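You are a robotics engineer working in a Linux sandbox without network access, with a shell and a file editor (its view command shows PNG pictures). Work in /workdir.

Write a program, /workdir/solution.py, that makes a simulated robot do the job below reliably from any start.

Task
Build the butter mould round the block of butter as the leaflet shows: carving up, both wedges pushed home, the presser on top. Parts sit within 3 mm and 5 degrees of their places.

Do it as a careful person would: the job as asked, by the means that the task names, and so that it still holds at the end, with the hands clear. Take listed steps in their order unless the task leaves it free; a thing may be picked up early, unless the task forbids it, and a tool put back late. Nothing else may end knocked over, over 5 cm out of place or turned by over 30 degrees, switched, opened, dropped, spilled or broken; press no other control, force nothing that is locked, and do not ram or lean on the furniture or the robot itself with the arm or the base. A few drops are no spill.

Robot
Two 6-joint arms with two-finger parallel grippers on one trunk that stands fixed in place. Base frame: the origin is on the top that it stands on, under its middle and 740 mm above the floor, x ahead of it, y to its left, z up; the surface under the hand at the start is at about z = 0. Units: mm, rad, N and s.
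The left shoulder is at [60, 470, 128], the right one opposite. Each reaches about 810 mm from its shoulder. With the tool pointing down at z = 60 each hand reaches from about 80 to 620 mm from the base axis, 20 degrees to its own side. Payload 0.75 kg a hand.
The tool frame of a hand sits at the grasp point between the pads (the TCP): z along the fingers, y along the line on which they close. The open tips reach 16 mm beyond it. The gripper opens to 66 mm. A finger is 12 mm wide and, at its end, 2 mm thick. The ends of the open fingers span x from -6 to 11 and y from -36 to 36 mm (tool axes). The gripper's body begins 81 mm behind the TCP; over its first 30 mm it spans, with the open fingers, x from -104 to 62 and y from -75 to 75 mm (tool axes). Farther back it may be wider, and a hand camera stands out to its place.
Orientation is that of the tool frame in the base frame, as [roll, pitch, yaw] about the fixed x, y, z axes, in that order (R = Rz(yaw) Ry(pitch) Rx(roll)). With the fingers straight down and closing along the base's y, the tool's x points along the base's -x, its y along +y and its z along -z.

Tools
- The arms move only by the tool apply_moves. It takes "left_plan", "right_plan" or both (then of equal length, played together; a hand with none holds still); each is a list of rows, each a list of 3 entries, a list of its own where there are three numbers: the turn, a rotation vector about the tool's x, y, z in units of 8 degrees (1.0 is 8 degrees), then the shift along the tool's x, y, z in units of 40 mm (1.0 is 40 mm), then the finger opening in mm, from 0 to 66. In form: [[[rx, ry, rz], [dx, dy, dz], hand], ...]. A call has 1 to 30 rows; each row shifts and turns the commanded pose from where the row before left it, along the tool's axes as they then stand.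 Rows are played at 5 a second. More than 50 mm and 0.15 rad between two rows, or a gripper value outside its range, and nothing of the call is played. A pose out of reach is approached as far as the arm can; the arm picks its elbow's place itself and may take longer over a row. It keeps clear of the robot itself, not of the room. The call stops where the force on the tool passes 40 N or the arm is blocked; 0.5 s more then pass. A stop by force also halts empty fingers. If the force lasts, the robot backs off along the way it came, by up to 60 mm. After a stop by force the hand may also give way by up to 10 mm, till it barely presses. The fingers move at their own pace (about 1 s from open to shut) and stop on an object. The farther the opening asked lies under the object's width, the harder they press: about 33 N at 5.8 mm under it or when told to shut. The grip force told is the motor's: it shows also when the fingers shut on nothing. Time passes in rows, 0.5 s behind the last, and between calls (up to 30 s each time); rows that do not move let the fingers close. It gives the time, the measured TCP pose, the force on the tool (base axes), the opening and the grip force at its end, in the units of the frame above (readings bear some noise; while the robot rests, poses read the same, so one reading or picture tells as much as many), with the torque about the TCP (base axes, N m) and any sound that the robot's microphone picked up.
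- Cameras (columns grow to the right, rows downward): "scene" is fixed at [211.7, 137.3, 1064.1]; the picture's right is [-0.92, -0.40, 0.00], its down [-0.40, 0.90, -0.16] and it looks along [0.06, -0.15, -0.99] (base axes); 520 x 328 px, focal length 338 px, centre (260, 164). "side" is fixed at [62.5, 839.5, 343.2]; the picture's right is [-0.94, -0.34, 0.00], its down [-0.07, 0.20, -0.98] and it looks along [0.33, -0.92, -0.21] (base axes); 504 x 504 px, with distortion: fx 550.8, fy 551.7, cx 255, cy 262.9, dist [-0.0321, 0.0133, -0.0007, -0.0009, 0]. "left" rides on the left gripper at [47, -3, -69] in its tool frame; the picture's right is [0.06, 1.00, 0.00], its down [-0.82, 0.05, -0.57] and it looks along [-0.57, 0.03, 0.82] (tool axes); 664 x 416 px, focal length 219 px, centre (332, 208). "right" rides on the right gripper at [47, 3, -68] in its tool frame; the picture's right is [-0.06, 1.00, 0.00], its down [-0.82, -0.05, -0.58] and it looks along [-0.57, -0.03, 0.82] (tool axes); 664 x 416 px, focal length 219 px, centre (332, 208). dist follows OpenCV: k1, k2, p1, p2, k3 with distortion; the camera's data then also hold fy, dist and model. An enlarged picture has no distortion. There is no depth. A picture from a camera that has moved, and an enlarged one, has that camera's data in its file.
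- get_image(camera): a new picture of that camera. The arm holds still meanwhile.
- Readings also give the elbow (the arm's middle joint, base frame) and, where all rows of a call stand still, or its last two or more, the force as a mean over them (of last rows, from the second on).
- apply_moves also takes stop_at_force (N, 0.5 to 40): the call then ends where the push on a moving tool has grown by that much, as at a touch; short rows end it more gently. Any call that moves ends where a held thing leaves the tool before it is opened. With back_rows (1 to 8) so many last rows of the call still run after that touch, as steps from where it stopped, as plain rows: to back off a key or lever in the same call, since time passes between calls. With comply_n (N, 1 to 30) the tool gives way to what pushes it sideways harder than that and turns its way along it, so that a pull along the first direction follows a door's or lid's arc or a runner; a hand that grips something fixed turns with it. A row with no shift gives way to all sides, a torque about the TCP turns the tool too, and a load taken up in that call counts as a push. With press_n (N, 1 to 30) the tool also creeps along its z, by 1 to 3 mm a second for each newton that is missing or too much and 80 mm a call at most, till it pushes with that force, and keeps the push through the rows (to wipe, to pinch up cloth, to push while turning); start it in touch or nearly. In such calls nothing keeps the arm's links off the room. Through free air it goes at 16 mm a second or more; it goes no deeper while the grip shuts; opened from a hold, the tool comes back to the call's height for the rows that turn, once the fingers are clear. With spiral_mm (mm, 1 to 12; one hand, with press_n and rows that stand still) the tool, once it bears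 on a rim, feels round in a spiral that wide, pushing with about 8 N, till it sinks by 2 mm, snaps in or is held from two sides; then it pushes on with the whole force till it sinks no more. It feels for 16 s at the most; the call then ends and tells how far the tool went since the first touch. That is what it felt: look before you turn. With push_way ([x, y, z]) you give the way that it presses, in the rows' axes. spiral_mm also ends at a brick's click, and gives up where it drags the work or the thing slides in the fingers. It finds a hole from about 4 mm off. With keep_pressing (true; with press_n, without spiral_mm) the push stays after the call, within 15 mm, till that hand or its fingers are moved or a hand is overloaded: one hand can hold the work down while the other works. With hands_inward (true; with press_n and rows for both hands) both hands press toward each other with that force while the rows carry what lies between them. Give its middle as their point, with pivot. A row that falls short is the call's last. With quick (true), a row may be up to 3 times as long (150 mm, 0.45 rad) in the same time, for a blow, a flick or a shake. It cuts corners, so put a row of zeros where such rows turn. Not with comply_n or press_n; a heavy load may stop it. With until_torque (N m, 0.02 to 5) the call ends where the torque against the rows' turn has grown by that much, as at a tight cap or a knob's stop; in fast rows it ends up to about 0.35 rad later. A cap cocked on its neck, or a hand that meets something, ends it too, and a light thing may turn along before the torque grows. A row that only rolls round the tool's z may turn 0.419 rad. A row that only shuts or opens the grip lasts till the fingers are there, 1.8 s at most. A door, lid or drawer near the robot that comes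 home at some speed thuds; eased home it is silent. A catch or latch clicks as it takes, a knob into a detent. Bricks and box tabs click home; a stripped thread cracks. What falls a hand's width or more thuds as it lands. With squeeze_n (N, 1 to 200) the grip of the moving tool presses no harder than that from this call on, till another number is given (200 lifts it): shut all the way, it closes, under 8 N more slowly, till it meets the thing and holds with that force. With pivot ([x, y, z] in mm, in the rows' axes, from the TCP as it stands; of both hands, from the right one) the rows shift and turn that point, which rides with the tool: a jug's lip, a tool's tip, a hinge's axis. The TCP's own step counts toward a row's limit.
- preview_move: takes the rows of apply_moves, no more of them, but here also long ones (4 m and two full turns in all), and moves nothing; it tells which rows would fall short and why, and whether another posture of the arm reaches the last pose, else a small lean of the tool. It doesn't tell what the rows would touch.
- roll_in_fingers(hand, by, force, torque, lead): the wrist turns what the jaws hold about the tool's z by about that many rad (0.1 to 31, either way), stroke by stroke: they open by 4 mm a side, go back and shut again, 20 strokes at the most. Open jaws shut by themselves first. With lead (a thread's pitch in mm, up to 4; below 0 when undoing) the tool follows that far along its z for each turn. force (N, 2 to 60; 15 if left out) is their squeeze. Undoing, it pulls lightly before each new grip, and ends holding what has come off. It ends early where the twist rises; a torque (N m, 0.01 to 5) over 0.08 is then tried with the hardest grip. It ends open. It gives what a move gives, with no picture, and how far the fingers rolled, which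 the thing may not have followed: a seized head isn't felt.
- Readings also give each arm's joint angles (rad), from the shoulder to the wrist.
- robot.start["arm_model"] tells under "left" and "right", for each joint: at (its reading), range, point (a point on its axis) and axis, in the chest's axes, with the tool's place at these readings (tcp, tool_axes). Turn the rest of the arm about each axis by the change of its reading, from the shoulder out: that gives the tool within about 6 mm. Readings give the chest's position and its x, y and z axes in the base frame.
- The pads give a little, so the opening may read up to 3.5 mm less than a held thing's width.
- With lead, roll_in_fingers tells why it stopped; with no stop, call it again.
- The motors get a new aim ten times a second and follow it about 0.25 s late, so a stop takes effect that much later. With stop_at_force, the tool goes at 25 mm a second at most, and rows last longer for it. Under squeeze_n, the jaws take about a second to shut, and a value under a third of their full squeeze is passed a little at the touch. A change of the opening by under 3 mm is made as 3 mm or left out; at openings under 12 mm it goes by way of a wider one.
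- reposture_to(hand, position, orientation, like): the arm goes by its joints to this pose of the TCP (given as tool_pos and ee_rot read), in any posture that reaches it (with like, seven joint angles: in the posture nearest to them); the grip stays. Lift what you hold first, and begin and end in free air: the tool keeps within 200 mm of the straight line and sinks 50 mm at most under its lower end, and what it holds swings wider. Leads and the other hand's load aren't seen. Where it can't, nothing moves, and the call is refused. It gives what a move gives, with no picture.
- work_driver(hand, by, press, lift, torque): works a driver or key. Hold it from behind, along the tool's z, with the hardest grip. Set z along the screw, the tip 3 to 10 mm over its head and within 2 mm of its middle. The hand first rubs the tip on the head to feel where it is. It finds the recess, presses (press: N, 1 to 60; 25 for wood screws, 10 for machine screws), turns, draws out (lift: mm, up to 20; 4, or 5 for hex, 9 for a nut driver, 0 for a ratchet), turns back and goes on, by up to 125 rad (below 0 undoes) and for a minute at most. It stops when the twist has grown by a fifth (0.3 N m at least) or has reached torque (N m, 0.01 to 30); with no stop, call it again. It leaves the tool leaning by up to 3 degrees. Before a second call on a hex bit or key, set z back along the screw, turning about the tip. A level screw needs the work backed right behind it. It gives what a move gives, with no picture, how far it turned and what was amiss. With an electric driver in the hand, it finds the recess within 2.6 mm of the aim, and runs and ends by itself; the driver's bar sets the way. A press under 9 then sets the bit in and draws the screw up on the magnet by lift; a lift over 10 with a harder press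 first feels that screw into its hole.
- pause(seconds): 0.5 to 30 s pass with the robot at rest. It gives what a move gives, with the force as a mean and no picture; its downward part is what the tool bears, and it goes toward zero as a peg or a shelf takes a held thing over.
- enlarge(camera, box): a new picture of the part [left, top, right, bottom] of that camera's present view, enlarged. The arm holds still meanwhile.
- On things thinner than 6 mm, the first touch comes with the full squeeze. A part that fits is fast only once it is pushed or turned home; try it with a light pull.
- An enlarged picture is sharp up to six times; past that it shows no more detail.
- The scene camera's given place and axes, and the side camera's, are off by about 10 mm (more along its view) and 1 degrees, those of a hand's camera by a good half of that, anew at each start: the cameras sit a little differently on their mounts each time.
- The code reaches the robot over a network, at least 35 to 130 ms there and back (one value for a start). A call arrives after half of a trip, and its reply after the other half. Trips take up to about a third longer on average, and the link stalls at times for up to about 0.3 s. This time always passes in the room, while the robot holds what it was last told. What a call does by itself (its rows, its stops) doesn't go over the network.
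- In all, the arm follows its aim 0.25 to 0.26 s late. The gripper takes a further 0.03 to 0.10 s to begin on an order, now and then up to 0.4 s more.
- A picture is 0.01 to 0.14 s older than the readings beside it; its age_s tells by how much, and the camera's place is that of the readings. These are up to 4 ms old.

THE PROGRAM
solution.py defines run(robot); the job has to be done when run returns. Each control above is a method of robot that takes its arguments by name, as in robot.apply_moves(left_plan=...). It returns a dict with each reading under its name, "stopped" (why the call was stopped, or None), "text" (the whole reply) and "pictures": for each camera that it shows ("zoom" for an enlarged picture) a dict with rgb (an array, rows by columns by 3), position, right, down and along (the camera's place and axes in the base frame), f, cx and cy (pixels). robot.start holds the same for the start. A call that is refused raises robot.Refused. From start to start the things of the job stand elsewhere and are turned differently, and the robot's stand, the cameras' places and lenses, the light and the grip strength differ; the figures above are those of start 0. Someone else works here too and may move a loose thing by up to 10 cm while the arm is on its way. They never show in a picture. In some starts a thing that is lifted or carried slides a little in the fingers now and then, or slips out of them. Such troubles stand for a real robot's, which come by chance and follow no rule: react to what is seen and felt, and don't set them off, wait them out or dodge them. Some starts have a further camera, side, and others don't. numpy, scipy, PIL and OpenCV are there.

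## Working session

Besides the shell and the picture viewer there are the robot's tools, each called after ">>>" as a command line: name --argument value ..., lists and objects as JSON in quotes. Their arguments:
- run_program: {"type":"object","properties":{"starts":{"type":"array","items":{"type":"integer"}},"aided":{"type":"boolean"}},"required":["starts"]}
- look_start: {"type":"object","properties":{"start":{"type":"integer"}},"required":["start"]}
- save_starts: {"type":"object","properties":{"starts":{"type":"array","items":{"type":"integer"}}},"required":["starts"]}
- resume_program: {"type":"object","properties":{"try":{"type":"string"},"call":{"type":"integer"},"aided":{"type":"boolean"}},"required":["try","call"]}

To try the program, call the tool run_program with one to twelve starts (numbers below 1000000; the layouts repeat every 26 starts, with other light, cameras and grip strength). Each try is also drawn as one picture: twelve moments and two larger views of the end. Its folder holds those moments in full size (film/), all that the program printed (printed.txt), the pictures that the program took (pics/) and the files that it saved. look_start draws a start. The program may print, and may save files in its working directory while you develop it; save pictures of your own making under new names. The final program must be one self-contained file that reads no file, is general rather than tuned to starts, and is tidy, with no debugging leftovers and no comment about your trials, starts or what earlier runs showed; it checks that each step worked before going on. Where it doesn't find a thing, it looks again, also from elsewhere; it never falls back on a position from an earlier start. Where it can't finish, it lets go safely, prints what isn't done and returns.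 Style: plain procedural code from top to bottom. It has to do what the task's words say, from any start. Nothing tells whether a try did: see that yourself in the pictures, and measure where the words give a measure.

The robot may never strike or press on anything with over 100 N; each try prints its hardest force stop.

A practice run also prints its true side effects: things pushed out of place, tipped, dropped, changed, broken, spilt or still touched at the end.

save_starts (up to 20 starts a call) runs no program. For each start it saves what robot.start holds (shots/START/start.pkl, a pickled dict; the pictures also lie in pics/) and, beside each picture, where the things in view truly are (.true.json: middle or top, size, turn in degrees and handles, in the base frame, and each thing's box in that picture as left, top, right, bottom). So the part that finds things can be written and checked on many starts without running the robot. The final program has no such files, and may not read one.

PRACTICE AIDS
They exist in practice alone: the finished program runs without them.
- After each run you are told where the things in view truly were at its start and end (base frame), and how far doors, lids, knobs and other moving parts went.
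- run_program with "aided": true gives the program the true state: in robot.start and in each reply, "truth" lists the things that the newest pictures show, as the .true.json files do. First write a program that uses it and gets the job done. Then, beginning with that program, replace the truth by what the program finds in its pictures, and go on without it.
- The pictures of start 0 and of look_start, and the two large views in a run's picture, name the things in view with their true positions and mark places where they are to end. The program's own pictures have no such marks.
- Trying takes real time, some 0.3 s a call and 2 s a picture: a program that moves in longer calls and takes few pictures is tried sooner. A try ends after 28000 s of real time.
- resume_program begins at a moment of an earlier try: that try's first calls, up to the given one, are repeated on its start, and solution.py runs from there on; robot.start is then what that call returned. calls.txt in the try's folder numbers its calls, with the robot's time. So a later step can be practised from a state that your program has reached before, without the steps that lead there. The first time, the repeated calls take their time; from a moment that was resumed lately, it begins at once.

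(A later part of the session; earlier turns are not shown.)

>>> run_program --starts '[25,357,358,359,360,361,362,364,365,366,367,368]'

```text
start 25: the program ran to its end; ended at 1035 s after 669 calls; force stops 0; side effects: none; picture: runs/061_start25/film.png
truly, at the start (base frame, mm): butter mould bed middle [246.0, 21.0, 32.0], turned 25.0 degrees; carved wheat plate middle [193.0, 245.0, 8.0], turned -88.0 degrees; block of cold butter middle [222.0, 457.0, 28.0], turned -109.0 degrees; grooved side board middle [428.0, 344.0, 61.0], turned -89.0 degrees; grooved side board middle [480.0, 345.0, 61.0], turned -89.0 degrees; end board middle [426.0, -156.0, 48.0], turned -13.0 degrees; end board middle [477.0, -167.0, 48.0], turned -13.0 degrees; wedge middle [390.0, -276.0, 57.0], turned -104.0 degrees; tie bar middle [563.0, -298.0, 8.0], turned 8.0 degrees; wedge middle [375.0, -336.0, 57.0], turned -104.0 degrees; tie bar middle [257.0, -373.0, 8.0], turned -8.0 degrees; presser middle [241.0, -214.0, 30.0], turned -178.0 degrees; long drying block middle [454.0, 345.0, 12.0], turned -89.0 degrees; short drying block middle [451.0, -161.0, 12.0], turned -103.0 degrees; wedge block middle [383.0, -306.0, 18.0], turned -104.0 degrees; leaflet middle [633.0, 7.0, 133.0], turned -94.0 degrees
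truly, at the end (base frame, mm): butter mould bed middle [246.0, 22.0, 32.0], turned 25.0 degrees; carved wheat plate middle [246.0, 22.0, 26.0], turned -155.0 degrees; block of cold butter middle [245.0, 22.0, 55.0], turned 25.0 degrees; grooved side board middle [261.0, -11.0, 65.0], turned -155.0 degrees; grooved side board middle [230.0, 54.0, 65.0], turned 25.0 degrees; end board middle [187.0, -6.0, 58.0], turned -155.0 degrees; end board middle [304.0, 49.0, 58.0], turned 25.0 degrees; wedge middle [266.0, -22.0, 67.0], turned -155.0 degrees; tie bar middle [319.0, 56.0, 105.0], turned 25.0 degrees; wedge middle [226.0, 65.0, 67.0], turned 25.0 degrees; tie bar middle [172.0, -13.0, 105.0], turned 25.0 degrees; presser middle [245.0, 23.0, 107.0], turned 25.0 degrees; butter slab middle [216.0, 430.0, 3.0], turned -82.0 degrees; wedge block middle [382.0, -307.0, 18.0], turned -104.0 degrees; long drying block middle [453.0, 345.0, 12.0], turned -89.0 degrees
Trouble: the butter slipped out of the left hand
Done: the mould is built.

start 357: the program ran to its end; ended at 1092 s after 733 calls; force stops 0; side effects: none; picture: runs/061_start357/film.png
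truly, at the start (base frame, mm): butter mould bed middle [221.0, 56.0, 32.0], turned 157.0 degrees; carved wheat plate middle [242.0, 303.0, 8.0], turned -85.0 degrees; block of cold butter middle [107.0, 252.0, 22.0], turned -84.0 degrees; grooved side board middle [453.0, 374.0, 61.0], turned -89.0 degrees; grooved side board middle [505.0, 375.0, 61.0], turned -89.0 degrees; end board middle [387.0, -60.0, 48.0], turned 10.0 degrees; end board middle [439.0, -51.0, 48.0], turned 10.0 degrees; wedge middle [320.0, -276.0, 57.0], turned -82.0 degrees; tie bar middle [423.0, -280.0, 8.0], turned -175.0 degrees; wedge middle [328.0, -338.0, 57.0], turned -82.0 degrees; tie bar middle [528.0, -163.0, 8.0], turned -75.0 degrees; presser middle [417.0, 177.0, 30.0], turned 92.0 degrees; short drying block middle [413.0, -55.0, 12.0], turned -80.0 degrees; wedge block middle [324.0, -307.0, 18.0], turned -82.0 degrees; long drying block middle [479.0, 374.0, 12.0], turned -89.0 degrees; leaflet middle [652.0, 166.0, 133.0], turned -86.0 degrees
truly, at the end (base frame, mm): butter mould bed middle [221.0, 56.0, 32.0], turned 157.0 degrees; carved wheat plate middle [220.0, 57.0, 26.0], turned 157.0 degrees; block of cold butter middle [221.0, 56.0, 55.0], turned 157.0 degrees; grooved side board middle [206.0, 24.0, 65.0], turned 157.0 degrees; grooved side board middle [235.0, 90.0, 65.0], turned -23.0 degrees; end board middle [280.0, 31.0, 58.0], turned -23.0 degrees; end board middle [161.0, 82.0, 58.0], turned -23.0 degrees; wedge middle [239.0, 101.0, 67.0], turned 157.0 degrees; tie bar middle [147.0, 88.0, 105.0], turned -23.0 degrees; wedge middle [202.0, 12.0, 67.0], turned -23.0 degrees; tie bar middle [295.0, 25.0, 105.0], turned -23.0 degrees; presser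 middle [221.0, 57.0, 107.0], turned 157.0 degrees; butter slab middle [270.0, 470.0, 3.0], turned -90.0 degrees; wedge block middle [322.0, -308.0, 18.0], turned -82.0 degrees; long drying block middle [475.0, 374.0, 12.0], turned -89.0 degrees
Trouble: the plate is not where it was
Trouble: the butter slipped out of the left hand
Done: the mould is built.

start 358: the program ran to its end; ended at 1102 s after 729 calls; force stops 0; side effects: none; picture: runs/061_start358/film.png
truly, at the start (base frame, mm): butter mould bed middle [360.0, 38.0, 32.0], turned 63.0 degrees; carved wheat plate middle [161.0, 21.0, 8.0], turned -88.0 degrees; block of cold butter middle [168.0, 340.0, 27.0], turned 40.0 degrees; grooved side board middle [383.0, 327.0, 61.0], turned -99.0 degrees; grooved side board middle [435.0, 319.0, 61.0], turned -99.0 degrees; end board middle [379.0, -234.0, 48.0], turned 13.0 degrees; end board middle [429.0, -222.0, 48.0], turned 13.0 degrees; wedge middle [424.0, -360.0, 57.0], turned -119.0 degrees; tie bar middle [193.0, -328.0, 8.0], turned 109.0 degrees; wedge middle [394.0, -414.0, 57.0], turned -119.0 degrees; tie bar middle [218.0, -433.0, 8.0], turned -178.0 degrees; presser middle [100.0, -125.0, 30.0], turned 4.0 degrees; short drying block middle [404.0, -228.0, 12.0], turned -77.0 degrees; wedge block middle [409.0, -387.0, 18.0], turned -119.0 degrees; long drying block middle [409.0, 323.0, 12.0], turned -99.0 degrees; butter slab middle [199.0, 300.0, 3.0], turned -121.0 degrees
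truly, at the end (base frame, mm): butter mould bed middle [361.0, 37.0, 32.0], turned 63.0 degrees; carved wheat plate middle [360.0, 37.0, 26.0], turned 63.0 degrees; block of cold butter middle [360.0, 38.0, 55.0], turned -117.0 degrees; grooved side board middle [393.0, 21.0, 65.0], turned -117.0 degrees; grooved side board middle [329.0, 53.0, 65.0], turned 63.0 degrees; end board middle [331.0, -21.0, 58.0], turned -117.0 degrees; end board middle [390.0, 96.0, 58.0], turned 63.0 degrees; wedge middle [318.0, 58.0, 67.0], turned -117.0 degrees; tie bar middle [397.0, 109.0, 105.0], turned 63.0 degrees; wedge middle [403.0, 15.0, 67.0], turned -117.0 degrees; tie bar middle [325.0, -34.0, 105.0], turned 63.0 degrees; presser middle [361.0, 40.0, 107.0], turned 63.0 degrees; butter slab middle [199.0, 300.0, 3.0], turned -121.0 degrees; wedge block middle [406.0, -386.0, 18.0], turned -119.0 degrees; long drying block middle [407.0, 324.0, 12.0], turned -99.0 degrees; short drying block middle [401.0, -229.0, 12.0], turned -78.0 degrees
Done: the mould is built.

start 359: the program ran to its end; ended at 1029 s after 640 calls; force stops 0; side effects: none; picture: runs/061_start359/film.png
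truly, at the start (base frame, mm): butter mould bed middle [254.0, -39.0, 32.0], turned -87.0 degrees; carved wheat plate middle [383.0, -104.0, 8.0], turned 77.0 degrees; block of cold butter middle [40.0, 216.0, 26.0], turned 79.0 degrees; grooved side board middle [339.0, 219.0, 61.0], turned -109.0 degrees; grooved side board middle [389.0, 202.0, 61.0], turned -109.0 degrees; end board middle [264.0, -252.0, 48.0], turned 3.0 degrees; end board middle [316.0, -249.0, 48.0], turned 3.0 degrees; wedge middle [373.0, -392.0, 57.0], turned -83.0 degrees; tie bar middle [239.0, -394.0, 8.0], turned 78.0 degrees; wedge middle [381.0, -453.0, 57.0], turned -83.0 degrees; tie bar middle [442.0, -291.0, 8.0], turned 178.0 degrees; presser middle [138.0, -254.0, 30.0], turned -7.0 degrees; leaflet middle [578.0, 30.0, 133.0], turned -95.0 degrees; long drying block middle [364.0, 211.0, 12.0], turned -109.0 degrees; wedge block middle [377.0, -423.0, 18.0], turned -83.0 degrees; short drying block middle [290.0, -251.0, 12.0], turned -87.0 degrees
truly, at the end (base frame, mm): butter mould bed middle [256.0, -40.0, 32.0], turned -87.0 degrees; carved wheat plate middle [256.0, -39.0, 26.0], turned -88.0 degrees; block of cold butter middle [256.0, -40.0, 55.0], turned 93.0 degrees; grooved side board middle [220.0, -41.0, 65.0], turned 93.0 degrees; grooved side board middle [291.0, -38.0, 65.0], turned -87.0 degrees; end board middle [253.0, 25.0, 58.0], turned 92.0 degrees; end board middle [259.0, -105.0, 58.0], turned 92.0 degrees; wedge middle [304.0, -38.0, 67.0], turned -87.0 degrees; tie bar middle [260.0, -120.0, 105.0], turned 93.0 degrees; wedge middle [208.0, -42.0, 67.0], turned 93.0 degrees; tie bar middle [251.0, 42.0, 105.0], turned -87.0 degrees; presser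 middle [256.0, -39.0, 107.0], turned 92.0 degrees; wedge block middle [377.0, -423.0, 18.0], turned -83.0 degrees; short drying block middle [289.0, -251.0, 12.0], turned -87.0 degrees; butter slab middle [97.0, 267.0, 3.0], turned -67.0 degrees; long drying block middle [362.0, 211.0, 12.0], turned -109.0 degrees
Trouble: the butter slipped out of the left hand
Done: the mould is built.

start 360: the program ran to its end; ended at 1089 s after 733 calls; force stops 0; side effects: none; picture: runs/061_start360/film.png
truly, at the start (base frame, mm): butter mould bed middle [395.0, -43.0, 32.0], turned 106.0 degrees; carved wheat plate middle [234.0, -62.0, 8.0], turned -84.0 degrees; block of cold butter middle [169.0, 303.0, 26.0], turned -147.0 degrees; grooved side board middle [389.0, 198.0, 61.0], turned -85.0 degrees; grooved side board middle [441.0, 203.0, 61.0], turned -85.0 degrees; end board middle [390.0, -301.0, 48.0], turned -2.0 degrees; end board middle [442.0, -303.0, 48.0], turned -2.0 degrees; wedge middle [346.0, -407.0, 57.0], turned -111.0 degrees; tie bar middle [213.0, -539.0, 8.0], turned 156.0 degrees; wedge middle [324.0, -465.0, 57.0], turned -111.0 degrees; tie bar middle [453.0, -570.0, 8.0], turned 66.0 degrees; presser middle [184.0, -236.0, 30.0], turned -110.0 degrees; long drying block middle [415.0, 201.0, 12.0], turned -85.0 degrees; short drying block middle [416.0, -302.0, 12.0], turned -92.0 degrees; butter slab middle [221.0, 236.0, 3.0], turned -107.0 degrees; wedge block middle [335.0, -436.0, 18.0], turned -111.0 degrees
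truly, at the end (base frame, mm): butter mould bed middle [395.0, -43.0, 32.0], turned 106.0 degrees; carved wheat plate middle [395.0, -44.0, 26.0], turned 106.0 degrees; block of cold butter middle [396.0, -44.0, 55.0], turned -74.0 degrees; grooved side board middle [430.0, -34.0, 65.0], turned -74.0 degrees; grooved side board middle [361.0, -54.0, 65.0], turned 106.0 degrees; end board middle [377.0, 19.0, 58.0], turned 106.0 degrees; end board middle [413.0, -106.0, 58.0], turned -74.0 degrees; wedge middle [349.0, -56.0, 67.0], turned -74.0 degrees; tie bar middle [419.0, -121.0, 105.0], turned 107.0 degrees; wedge middle [441.0, -29.0, 67.0], turned 106.0 degrees; tie bar middle [373.0, 34.0, 105.0], turned -73.0 degrees; presser middle [395.0, -44.0, 107.0], turned 106.0 degrees; wedge block middle [332.0, -437.0, 18.0], turned -111.0 degrees; butter slab middle [221.0, 236.0, 3.0], turned -107.0 degrees; short drying block middle [414.0, -302.0, 12.0], turned -92.0 degrees
Trouble: the side board slipped out of the left hand
Done: the mould is built.

start 361: the program ran to its end; ended at 1147 s after 724 calls; force stops 0; side effects: none; picture: runs/061_start361/film.png
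truly, at the start (base frame, mm): butter mould bed middle [360.0, 183.0, 32.0], turned 20.0 degrees; carved wheat plate middle [101.0, 220.0, 8.0], turned -86.0 degrees; block of cold butter middle [213.0, 559.0, 28.0], turned -66.0 degrees; grooved side board middle [350.0, 419.0, 61.0], turned -92.0 degrees; grooved side board middle [402.0, 417.0, 61.0], turned -92.0 degrees; end board middle [302.0, 7.0, 48.0], turned -5.0 degrees; end board middle [353.0, 2.0, 48.0], turned -5.0 degrees; wedge middle [436.0, -265.0, 57.0], turned -86.0 degrees; tie bar middle [234.0, -122.0, 8.0], turned -60.0 degrees; wedge middle [440.0, -327.0, 57.0], turned -86.0 degrees; tie bar middle [475.0, -142.0, 8.0], turned 90.0 degrees; presser middle [231.0, -237.0, 30.0], turned -31.0 degrees; short drying block middle [328.0, 5.0, 12.0], turned -95.0 degrees; long drying block middle [376.0, 418.0, 12.0], turned -92.0 degrees; wedge block middle [438.0, -296.0, 18.0], turned -86.0 degrees; leaflet middle [625.0, 193.0, 133.0], turned -87.0 degrees
truly, at the end (base frame, mm): butter mould bed middle [360.0, 182.0, 32.0], turned 20.0 degrees; carved wheat plate middle [361.0, 182.0, 26.0], turned 20.0 degrees; block of cold butter middle [359.0, 183.0, 55.0], turned -160.0 degrees; grooved side board middle [347.0, 216.0, 65.0], turned 20.0 degrees; grooved side board middle [371.0, 149.0, 65.0], turned -160.0 degrees; end board middle [298.0, 161.0, 58.0], turned -160.0 degrees; end board middle [421.0, 204.0, 58.0], turned 20.0 degrees; wedge middle [375.0, 137.0, 67.0], turned 20.0 degrees; tie bar middle [284.0, 155.0, 105.0], turned 20.0 degrees; wedge middle [344.0, 228.0, 67.0], turned 20.0 degrees; tie bar middle [435.0, 209.0, 105.0], turned -160.0 degrees; presser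 middle [359.0, 183.0, 107.0], turned 20.0 degrees; butter slab middle [237.0, 494.0, 3.0], turned -101.0 degrees; long drying block middle [373.0, 418.0, 12.0], turned -92.0 degrees; wedge block middle [437.0, -296.0, 18.0], turned -86.0 degrees
Done: the mould is built.

start 362: the program ran to its end; ended at 1096 s after 711 calls; force stops 0; side effects: none; picture: runs/061_start362/film.png
truly, at the start (base frame, mm): butter mould bed middle [365.0, -54.0, 32.0], turned 161.0 degrees; carved wheat plate middle [133.0, 85.0, 8.0], turned 11.0 degrees; block of cold butter middle [221.0, 393.0, 27.0], turned -8.0 degrees; grooved side board middle [435.0, 187.0, 61.0], turned -84.0 degrees; grooved side board middle [487.0, 192.0, 61.0], turned -84.0 degrees; end board middle [303.0, -245.0, 48.0], turned 24.0 degrees; end board middle [350.0, -223.0, 48.0], turned 24.0 degrees; wedge middle [394.0, -346.0, 57.0], turned -84.0 degrees; tie bar middle [482.0, -317.0, 8.0], turned 8.0 degrees; wedge middle [401.0, -408.0, 57.0], turned -84.0 degrees; tie bar middle [134.0, -327.0, 8.0], turned -58.0 degrees; presser middle [88.0, -194.0, 30.0], turned 67.0 degrees; wedge block middle [397.0, -377.0, 18.0], turned -84.0 degrees; long drying block middle [461.0, 189.0, 12.0], turned -84.0 degrees; short drying block middle [326.0, -234.0, 12.0], turned -66.0 degrees; leaflet middle [639.0, -33.0, 133.0], turned -87.0 degrees
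truly, at the end (base frame, mm): butter mould bed middle [366.0, -54.0, 32.0], turned 161.0 degrees; carved wheat plate middle [366.0, -54.0, 26.0], turned 161.0 degrees; block of cold butter middle [366.0, -53.0, 55.0], turned 161.0 degrees; grooved side board middle [354.0, -88.0, 65.0], turned 161.0 degrees; grooved side board middle [377.0, -20.0, 65.0], turned -19.0 degrees; end board middle [427.0, -75.0, 58.0], turned 161.0 degrees; end board middle [304.0, -32.0, 58.0], turned 161.0 degrees; wedge middle [349.0, -99.0, 67.0], turned 161.0 degrees; tie bar middle [442.0, -81.0, 105.0], turned -20.0 degrees; wedge middle [381.0, -9.0, 67.0], turned 161.0 degrees; tie bar middle [290.0, -27.0, 105.0], turned 160.0 degrees; presser middle [365.0, -54.0, 107.0], turned -19.0 degrees; butter slab middle [256.0, 328.0, 3.0], turned -104.0 degrees; wedge block middle [396.0, -377.0, 18.0], turned -83.0 degrees; short drying block middle [326.0, -234.0, 12.0], turned -66.0 degrees
Trouble: the end board slipped out of the right hand
Trouble: the presser is not where it was
Done: the mould is built.

start 364: the program ran to its end; ended at 987 s after 672 calls; force stops 0; side effects: none; picture: runs/061_start364/film.png
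truly, at the start (base frame, mm): butter mould bed middle [389.0, -16.0, 32.0], turned -59.0 degrees; carved wheat plate middle [198.0, 61.0, 8.0], turned -96.0 degrees; block of cold butter middle [175.0, 280.0, 28.0], turned -65.0 degrees; grooved side board middle [407.0, 301.0, 61.0], turned -89.0 degrees; grooved side board middle [459.0, 302.0, 61.0], turned -89.0 degrees; end board middle [432.0, -210.0, 48.0], turned -5.0 degrees; end board middle [484.0, -214.0, 48.0], turned -5.0 degrees; wedge middle [285.0, -218.0, 57.0], turned -55.0 degrees; tie bar middle [201.0, -389.0, 8.0], turned 84.0 degrees; wedge middle [320.0, -269.0, 57.0], turned -55.0 degrees; tie bar middle [123.0, -236.0, 8.0], turned 18.0 degrees; presser middle [225.0, -98.0, 30.0], turned 84.0 degrees; wedge block middle [303.0, -243.0, 18.0], turned -55.0 degrees; short drying block middle [458.0, -212.0, 12.0], turned -95.0 degrees; long drying block middle [433.0, 302.0, 12.0], turned -89.0 degrees; butter slab middle [208.0, 283.0, 3.0], turned -91.0 degrees
truly, at the end (base frame, mm): butter mould bed middle [390.0, -16.0, 32.0], turned -59.0 degrees; carved wheat plate middle [390.0, -16.0, 26.0], turned -59.0 degrees; block of cold butter middle [389.0, -16.0, 55.0], turned -58.0 degrees; grooved side board middle [421.0, 2.0, 65.0], turned -59.0 degrees; grooved side board middle [360.0, -36.0, 65.0], turned 121.0 degrees; end board middle [357.0, 39.0, 58.0], turned -59.0 degrees; end board middle [424.0, -73.0, 58.0], turned -59.0 degrees; wedge middle [432.0, 8.0, 67.0], turned 121.0 degrees; tie bar middle [349.0, 51.0, 105.0], turned -59.0 degrees; wedge middle [349.0, -42.0, 67.0], turned 121.0 degrees; tie bar middle [431.0, -87.0, 105.0], turned 121.0 degrees; presser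 middle [391.0, -17.0, 107.0], turned 121.0 degrees; butter slab middle [208.0, 283.0, 3.0], turned -91.0 degrees; wedge block middle [300.0, -245.0, 18.0], turned -56.0 degrees; long drying block middle [432.0, 302.0, 12.0], turned -89.0 degrees
Trouble: the plate is not where it was
Done: the mould is built.

start 365: the program ran to its end; ended at 893 s after 579 calls; force stops 0; side effects: none; picture: runs/061_start365/film.png
truly, at the start (base frame, mm): butter mould bed middle [364.0, 99.0, 32.0], turned 127.0 degrees; carved wheat plate middle [205.0, 294.0, 8.0], turned -8.0 degrees; block of cold butter middle [216.0, 530.0, 28.0], turned -80.0 degrees; grooved side board middle [384.0, 419.0, 61.0], turned -110.0 degrees; grooved side board middle [433.0, 401.0, 61.0], turned -110.0 degrees; end board middle [333.0, -139.0, 48.0], turned 5.0 degrees; end board middle [385.0, -135.0, 48.0], turned 5.0 degrees; wedge middle [476.0, -253.0, 57.0], turned -100.0 degrees; tie bar middle [212.0, -306.0, 8.0], turned 33.0 degrees; wedge middle [465.0, -314.0, 57.0], turned -100.0 degrees; tie bar middle [136.0, -64.0, 8.0], turned 154.0 degrees; presser middle [127.0, 171.0, 30.0], turned -101.0 degrees; short drying block middle [359.0, -137.0, 12.0], turned -85.0 degrees; long drying block middle [409.0, 410.0, 12.0], turned -110.0 degrees; butter slab middle [216.0, 459.0, 3.0], turned -92.0 degrees; wedge block middle [471.0, -283.0, 18.0], turned -100.0 degrees
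truly, at the end (base frame, mm): butter mould bed middle [367.0, 98.0, 32.0], turned 127.0 degrees; carved wheat plate middle [367.0, 98.0, 26.0], turned -53.0 degrees; block of cold butter middle [367.0, 99.0, 55.0], turned 127.0 degrees; grooved side board middle [395.0, 120.0, 65.0], turned -53.0 degrees; grooved side board middle [338.0, 76.0, 65.0], turned 127.0 degrees; end board middle [328.0, 150.0, 58.0], turned 127.0 degrees; end board middle [407.0, 46.0, 58.0], turned -53.0 degrees; wedge middle [405.0, 127.0, 67.0], turned -53.0 degrees; tie bar middle [416.0, 34.0, 105.0], turned -53.0 degrees; wedge middle [329.0, 69.0, 67.0], turned -53.0 degrees; tie bar middle [318.0, 161.0, 105.0], turned 127.0 degrees; presser middle [367.0, 98.0, 107.0], turned 127.0 degrees; butter slab middle [216.0, 459.0, 3.0], turned -92.0 degrees; long drying block middle [405.0, 411.0, 12.0], turned -111.0 degrees; wedge block middle [469.0, -285.0, 18.0], turned -100.0 degrees
Done: the mould is built.

start 366: the program ran to its end; ended at 902 s after 586 calls; force stops 0; side effects: none; picture: runs/061_start366/film.png
truly, at the start (base frame, mm): butter mould bed middle [316.0, -48.0, 32.0], turned -88.0 degrees; carved wheat plate middle [126.0, 22.0, 8.0], turned -72.0 degrees; block of cold butter middle [249.0, 391.0, 28.0], turned 46.0 degrees; grooved side board middle [380.0, 233.0, 61.0], turned -93.0 degrees; grooved side board middle [432.0, 231.0, 61.0], turned -93.0 degrees; end board middle [325.0, -252.0, 48.0], turned -9.0 degrees; end board middle [377.0, -260.0, 48.0], turned -9.0 degrees; wedge middle [363.0, -420.0, 57.0], turned -106.0 degrees; tie bar middle [456.0, -358.0, 8.0], turned -28.0 degrees; wedge middle [346.0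, -480.0, 57.0], turned -106.0 degrees; tie bar middle [182.0, -379.0, 8.0], turned -178.0 degrees; presser middle [171.0, -216.0, 30.0], turned -95.0 degrees; wedge block middle [354.0, -450.0, 18.0], turned -106.0 degrees; short drying block middle [351.0, -256.0, 12.0], turned -99.0 degrees; leaflet middle [579.0, -34.0, 133.0], turned -92.0 degrees; long drying block middle [406.0, 232.0, 12.0], turned -93.0 degrees
truly, at the end (base frame, mm): butter mould bed middle [317.0, -48.0, 32.0], turned -88.0 degrees; carved wheat plate middle [317.0, -47.0, 26.0], turned -88.0 degrees; block of cold butter middle [318.0, -48.0, 55.0], turned 92.0 degrees; grooved side board middle [353.0, -46.0, 65.0], turned -88.0 degrees; grooved side board middle [281.0, -49.0, 65.0], turned 92.0 degrees; end board middle [320.0, -112.0, 58.0], turned 92.0 degrees; end board middle [314.0, 17.0, 58.0], turned -88.0 degrees; wedge middle [269.0, -49.0, 67.0], turned 92.0 degrees; tie bar middle [313.0, 34.0, 105.0], turned -88.0 degrees; wedge middle [364.0, -46.0, 67.0], turned 92.0 degrees; tie bar middle [320.0, -127.0, 105.0], turned 92.0 degrees; presser middle [316.0, -49.0, 107.0], turned 92.0 degrees; wedge block middle [353.0, -451.0, 18.0], turned -107.0 degrees; butter slab middle [268.0, 354.0, 3.0], turned -82.0 degrees; short drying block middle [349.0, -256.0, 12.0], turned -99.0 degrees; long drying block middle [404.0, 233.0, 12.0], turned -93.0 degrees
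Done: the mould is built.

start 367: the program ran to its end; ended at 1216 s after 752 calls; force stops 0; side effects: none; picture: runs/061_start367/film.png
truly, at the start (base frame, mm): butter mould bed middle [394.0, -76.0, 32.0], turned 172.0 degrees; carved wheat plate middle [143.0, -14.0, 8.0], turned 118.0 degrees; block of cold butter middle [182.0, 284.0, 28.0], turned -130.0 degrees; grooved side board middle [416.0, 227.0, 61.0], turned -63.0 degrees; grooved side board middle [463.0, 251.0, 61.0], turned -63.0 degrees; end board middle [329.0, -229.0, 48.0], turned -18.0 degrees; end board middle [378.0, -245.0, 48.0], turned -18.0 degrees; wedge middle [480.0, -391.0, 57.0], turned -105.0 degrees; tie bar middle [192.0, -206.0, 8.0], turned 150.0 degrees; wedge middle [463.0, -451.0, 57.0], turned -105.0 degrees; tie bar middle [189.0, -341.0, 8.0], turned -83.0 degrees; presser middle [336.0, -454.0, 30.0], turned 168.0 degrees; wedge block middle [471.0, -421.0, 18.0], turned -105.0 degrees; short drying block middle [353.0, -237.0, 12.0], turned -108.0 degrees; long drying block middle [439.0, 239.0, 12.0], turned -63.0 degrees; leaflet middle [654.0, -30.0, 133.0], turned -93.0 degrees
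truly, at the end (base frame, mm): butter mould bed middle [394.0, -76.0, 32.0], turned 171.0 degrees; carved wheat plate middle [394.0, -77.0, 26.0], turned -9.0 degrees; block of cold butter middle [395.0, -76.0, 55.0], turned 172.0 degrees; grooved side board middle [389.0, -112.0, 65.0], turned 172.0 degrees; grooved side board middle [399.0, -41.0, 65.0], turned -8.0 degrees; end board middle [458.0, -86.0, 58.0], turned -8.0 degrees; end board middle [329.0, -66.0, 58.0], turned 172.0 degrees; wedge middle [402.0, -29.0, 67.0], turned -8.0 degrees; tie bar middle [314.0, -65.0, 105.0], turned 172.0 degrees; wedge middle [387.0, -124.0, 67.0], turned 172.0 degrees; tie bar middle [474.0, -88.0, 105.0], turned 172.0 degrees; presser middle [394.0, -76.0, 107.0], turned 173.0 degrees; butter slab middle [211.0, 287.0, 3.0], turned -108.0 degrees; wedge block middle [468.0, -422.0, 18.0], turned -105.0 degrees; short drying block middle [349.0, -239.0, 12.0], turned -108.0 degrees
Trouble: the butter slipped out of the left hand
Trouble: the butter slipped out of the left hand
Done: the mould is built.

start 368: the program ran to its end; ended at 928 s after 573 calls; force stops 0; side effects: none; picture: runs/061_start368/film.png
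truly, at the start (base frame, mm): butter mould bed middle [220.0, -32.0, 32.0], turned -172.0 degrees; carved wheat plate middle [224.0, 122.0, 8.0], turned 175.0 degrees; block of cold butter middle [252.0, 345.0, 28.0], turned -174.0 degrees; grooved side board middle [389.0, 290.0, 61.0], turned -101.0 degrees; grooved side board middle [440.0, 280.0, 61.0], turned -101.0 degrees; end board middle [284.0, -243.0, 48.0], turned 3.0 degrees; end board middle [336.0, -240.0, 48.0], turned 3.0 degrees; wedge middle [443.0, -267.0, 57.0], turned -62.0 degrees; tie bar middle [348.0, -400.0, 8.0], turned 172.0 degrees; wedge middle [472.0, -322.0, 57.0], turned -62.0 degrees; tie bar middle [226.0, -372.0, 8.0], turned 57.0 degrees; presser middle [446.0, -91.0, 30.0], turned 40.0 degrees; short drying block middle [310.0, -241.0, 12.0], turned -87.0 degrees; wedge block middle [458.0, -295.0, 18.0], turned -62.0 degrees; long drying block middle [415.0, 285.0, 12.0], turned -101.0 degrees; leaflet middle [656.0, -25.0, 133.0], turned -89.0 degrees
truly, at the end (base frame, mm): butter mould bed middle [220.0, -31.0, 32.0], turned -172.0 degrees; carved wheat plate middle [220.0, -32.0, 26.0], turned 8.0 degrees; block of cold butter middle [221.0, -31.0, 55.0], turned -172.0 degrees; grooved side board middle [225.0, -67.0, 65.0], turned -172.0 degrees; grooved side board middle [215.0, 4.0, 65.0], turned 8.0 degrees; end board middle [155.0, -41.0, 58.0], turned 8.0 degrees; end board middle [284.0, -22.0, 58.0], turned -172.0 degrees; wedge middle [228.0, -79.0, 67.0], turned -172.0 degrees; tie bar middle [299.0, -21.0, 105.0], turned 8.0 degrees; wedge middle [213.0, 16.0, 67.0], turned -172.0 degrees; tie bar middle [140.0, -43.0, 105.0], turned 8.0 degrees;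 presser middle [220.0, -31.0, 107.0], turned 8.0 degrees; butter slab middle [283.0, 326.0, 3.0], turned -84.0 degrees; short drying block middle [309.0, -242.0, 12.0], turned -87.0 degrees; long drying block middle [415.0, 285.0, 12.0], turned -101.0 degrees; wedge block middle [456.0, -295.0, 18.0], turned -62.0 degrees
Done: the mould is built.
```

```bash
cd /workdir && ls && cmp solution.py bak/solution_final_b.py && echo same && ls -d runs/* 2>/dev/null | tail -20; wc -l src/*
```

```text
__pycache__
b0.jpg
b2.jpg
b3.jpg
b4.jpg
b5.jpg
bak
build.sh
dev
m.png
m1.png
mkall.sh
mont.py
pics
res.sh
route000.pkl
runs
shots
solution.py
src
start0
same
runs/060_start349
runs/060_start350
runs/060_start351
runs/060_start352
runs/060_start353
runs/060_start354
runs/060_start355
runs/060_start356
runs/061_start25
runs/061_start357
runs/061_start358
runs/061_start359
runs/061_start360
runs/061_start361
runs/061_start362
runs/061_start364
runs/061_start365
runs/061_start366
runs/061_start367
runs/061_start368
   120 src/10_base.py
   189 src/20_shapes.py
   208 src/30_vision.py
   350 src/40_motion.py
   225 src/50_look.py
   377 src/60_survey.py
   286 src/70_plan.py
   408 src/80_work.py
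  2163 total
```

```bash
cd /workdir; ls runs/061_start358 runs/061_start358/film; cat runs/061_start358/printed.txt
```

```text
runs/061_start358:
calls.txt
film
film.png
pics
printed.txt
solution.py

runs/061_start358/film:
00_0s.png
01_41s.png
02_67s.png
03_119s.png
04_175s.png
05_254s.png
06_315s.png
07_471s.png
08_656s.png
09_864s.png
10_962s.png
11_1102s.png
Done: the mould is built.
```

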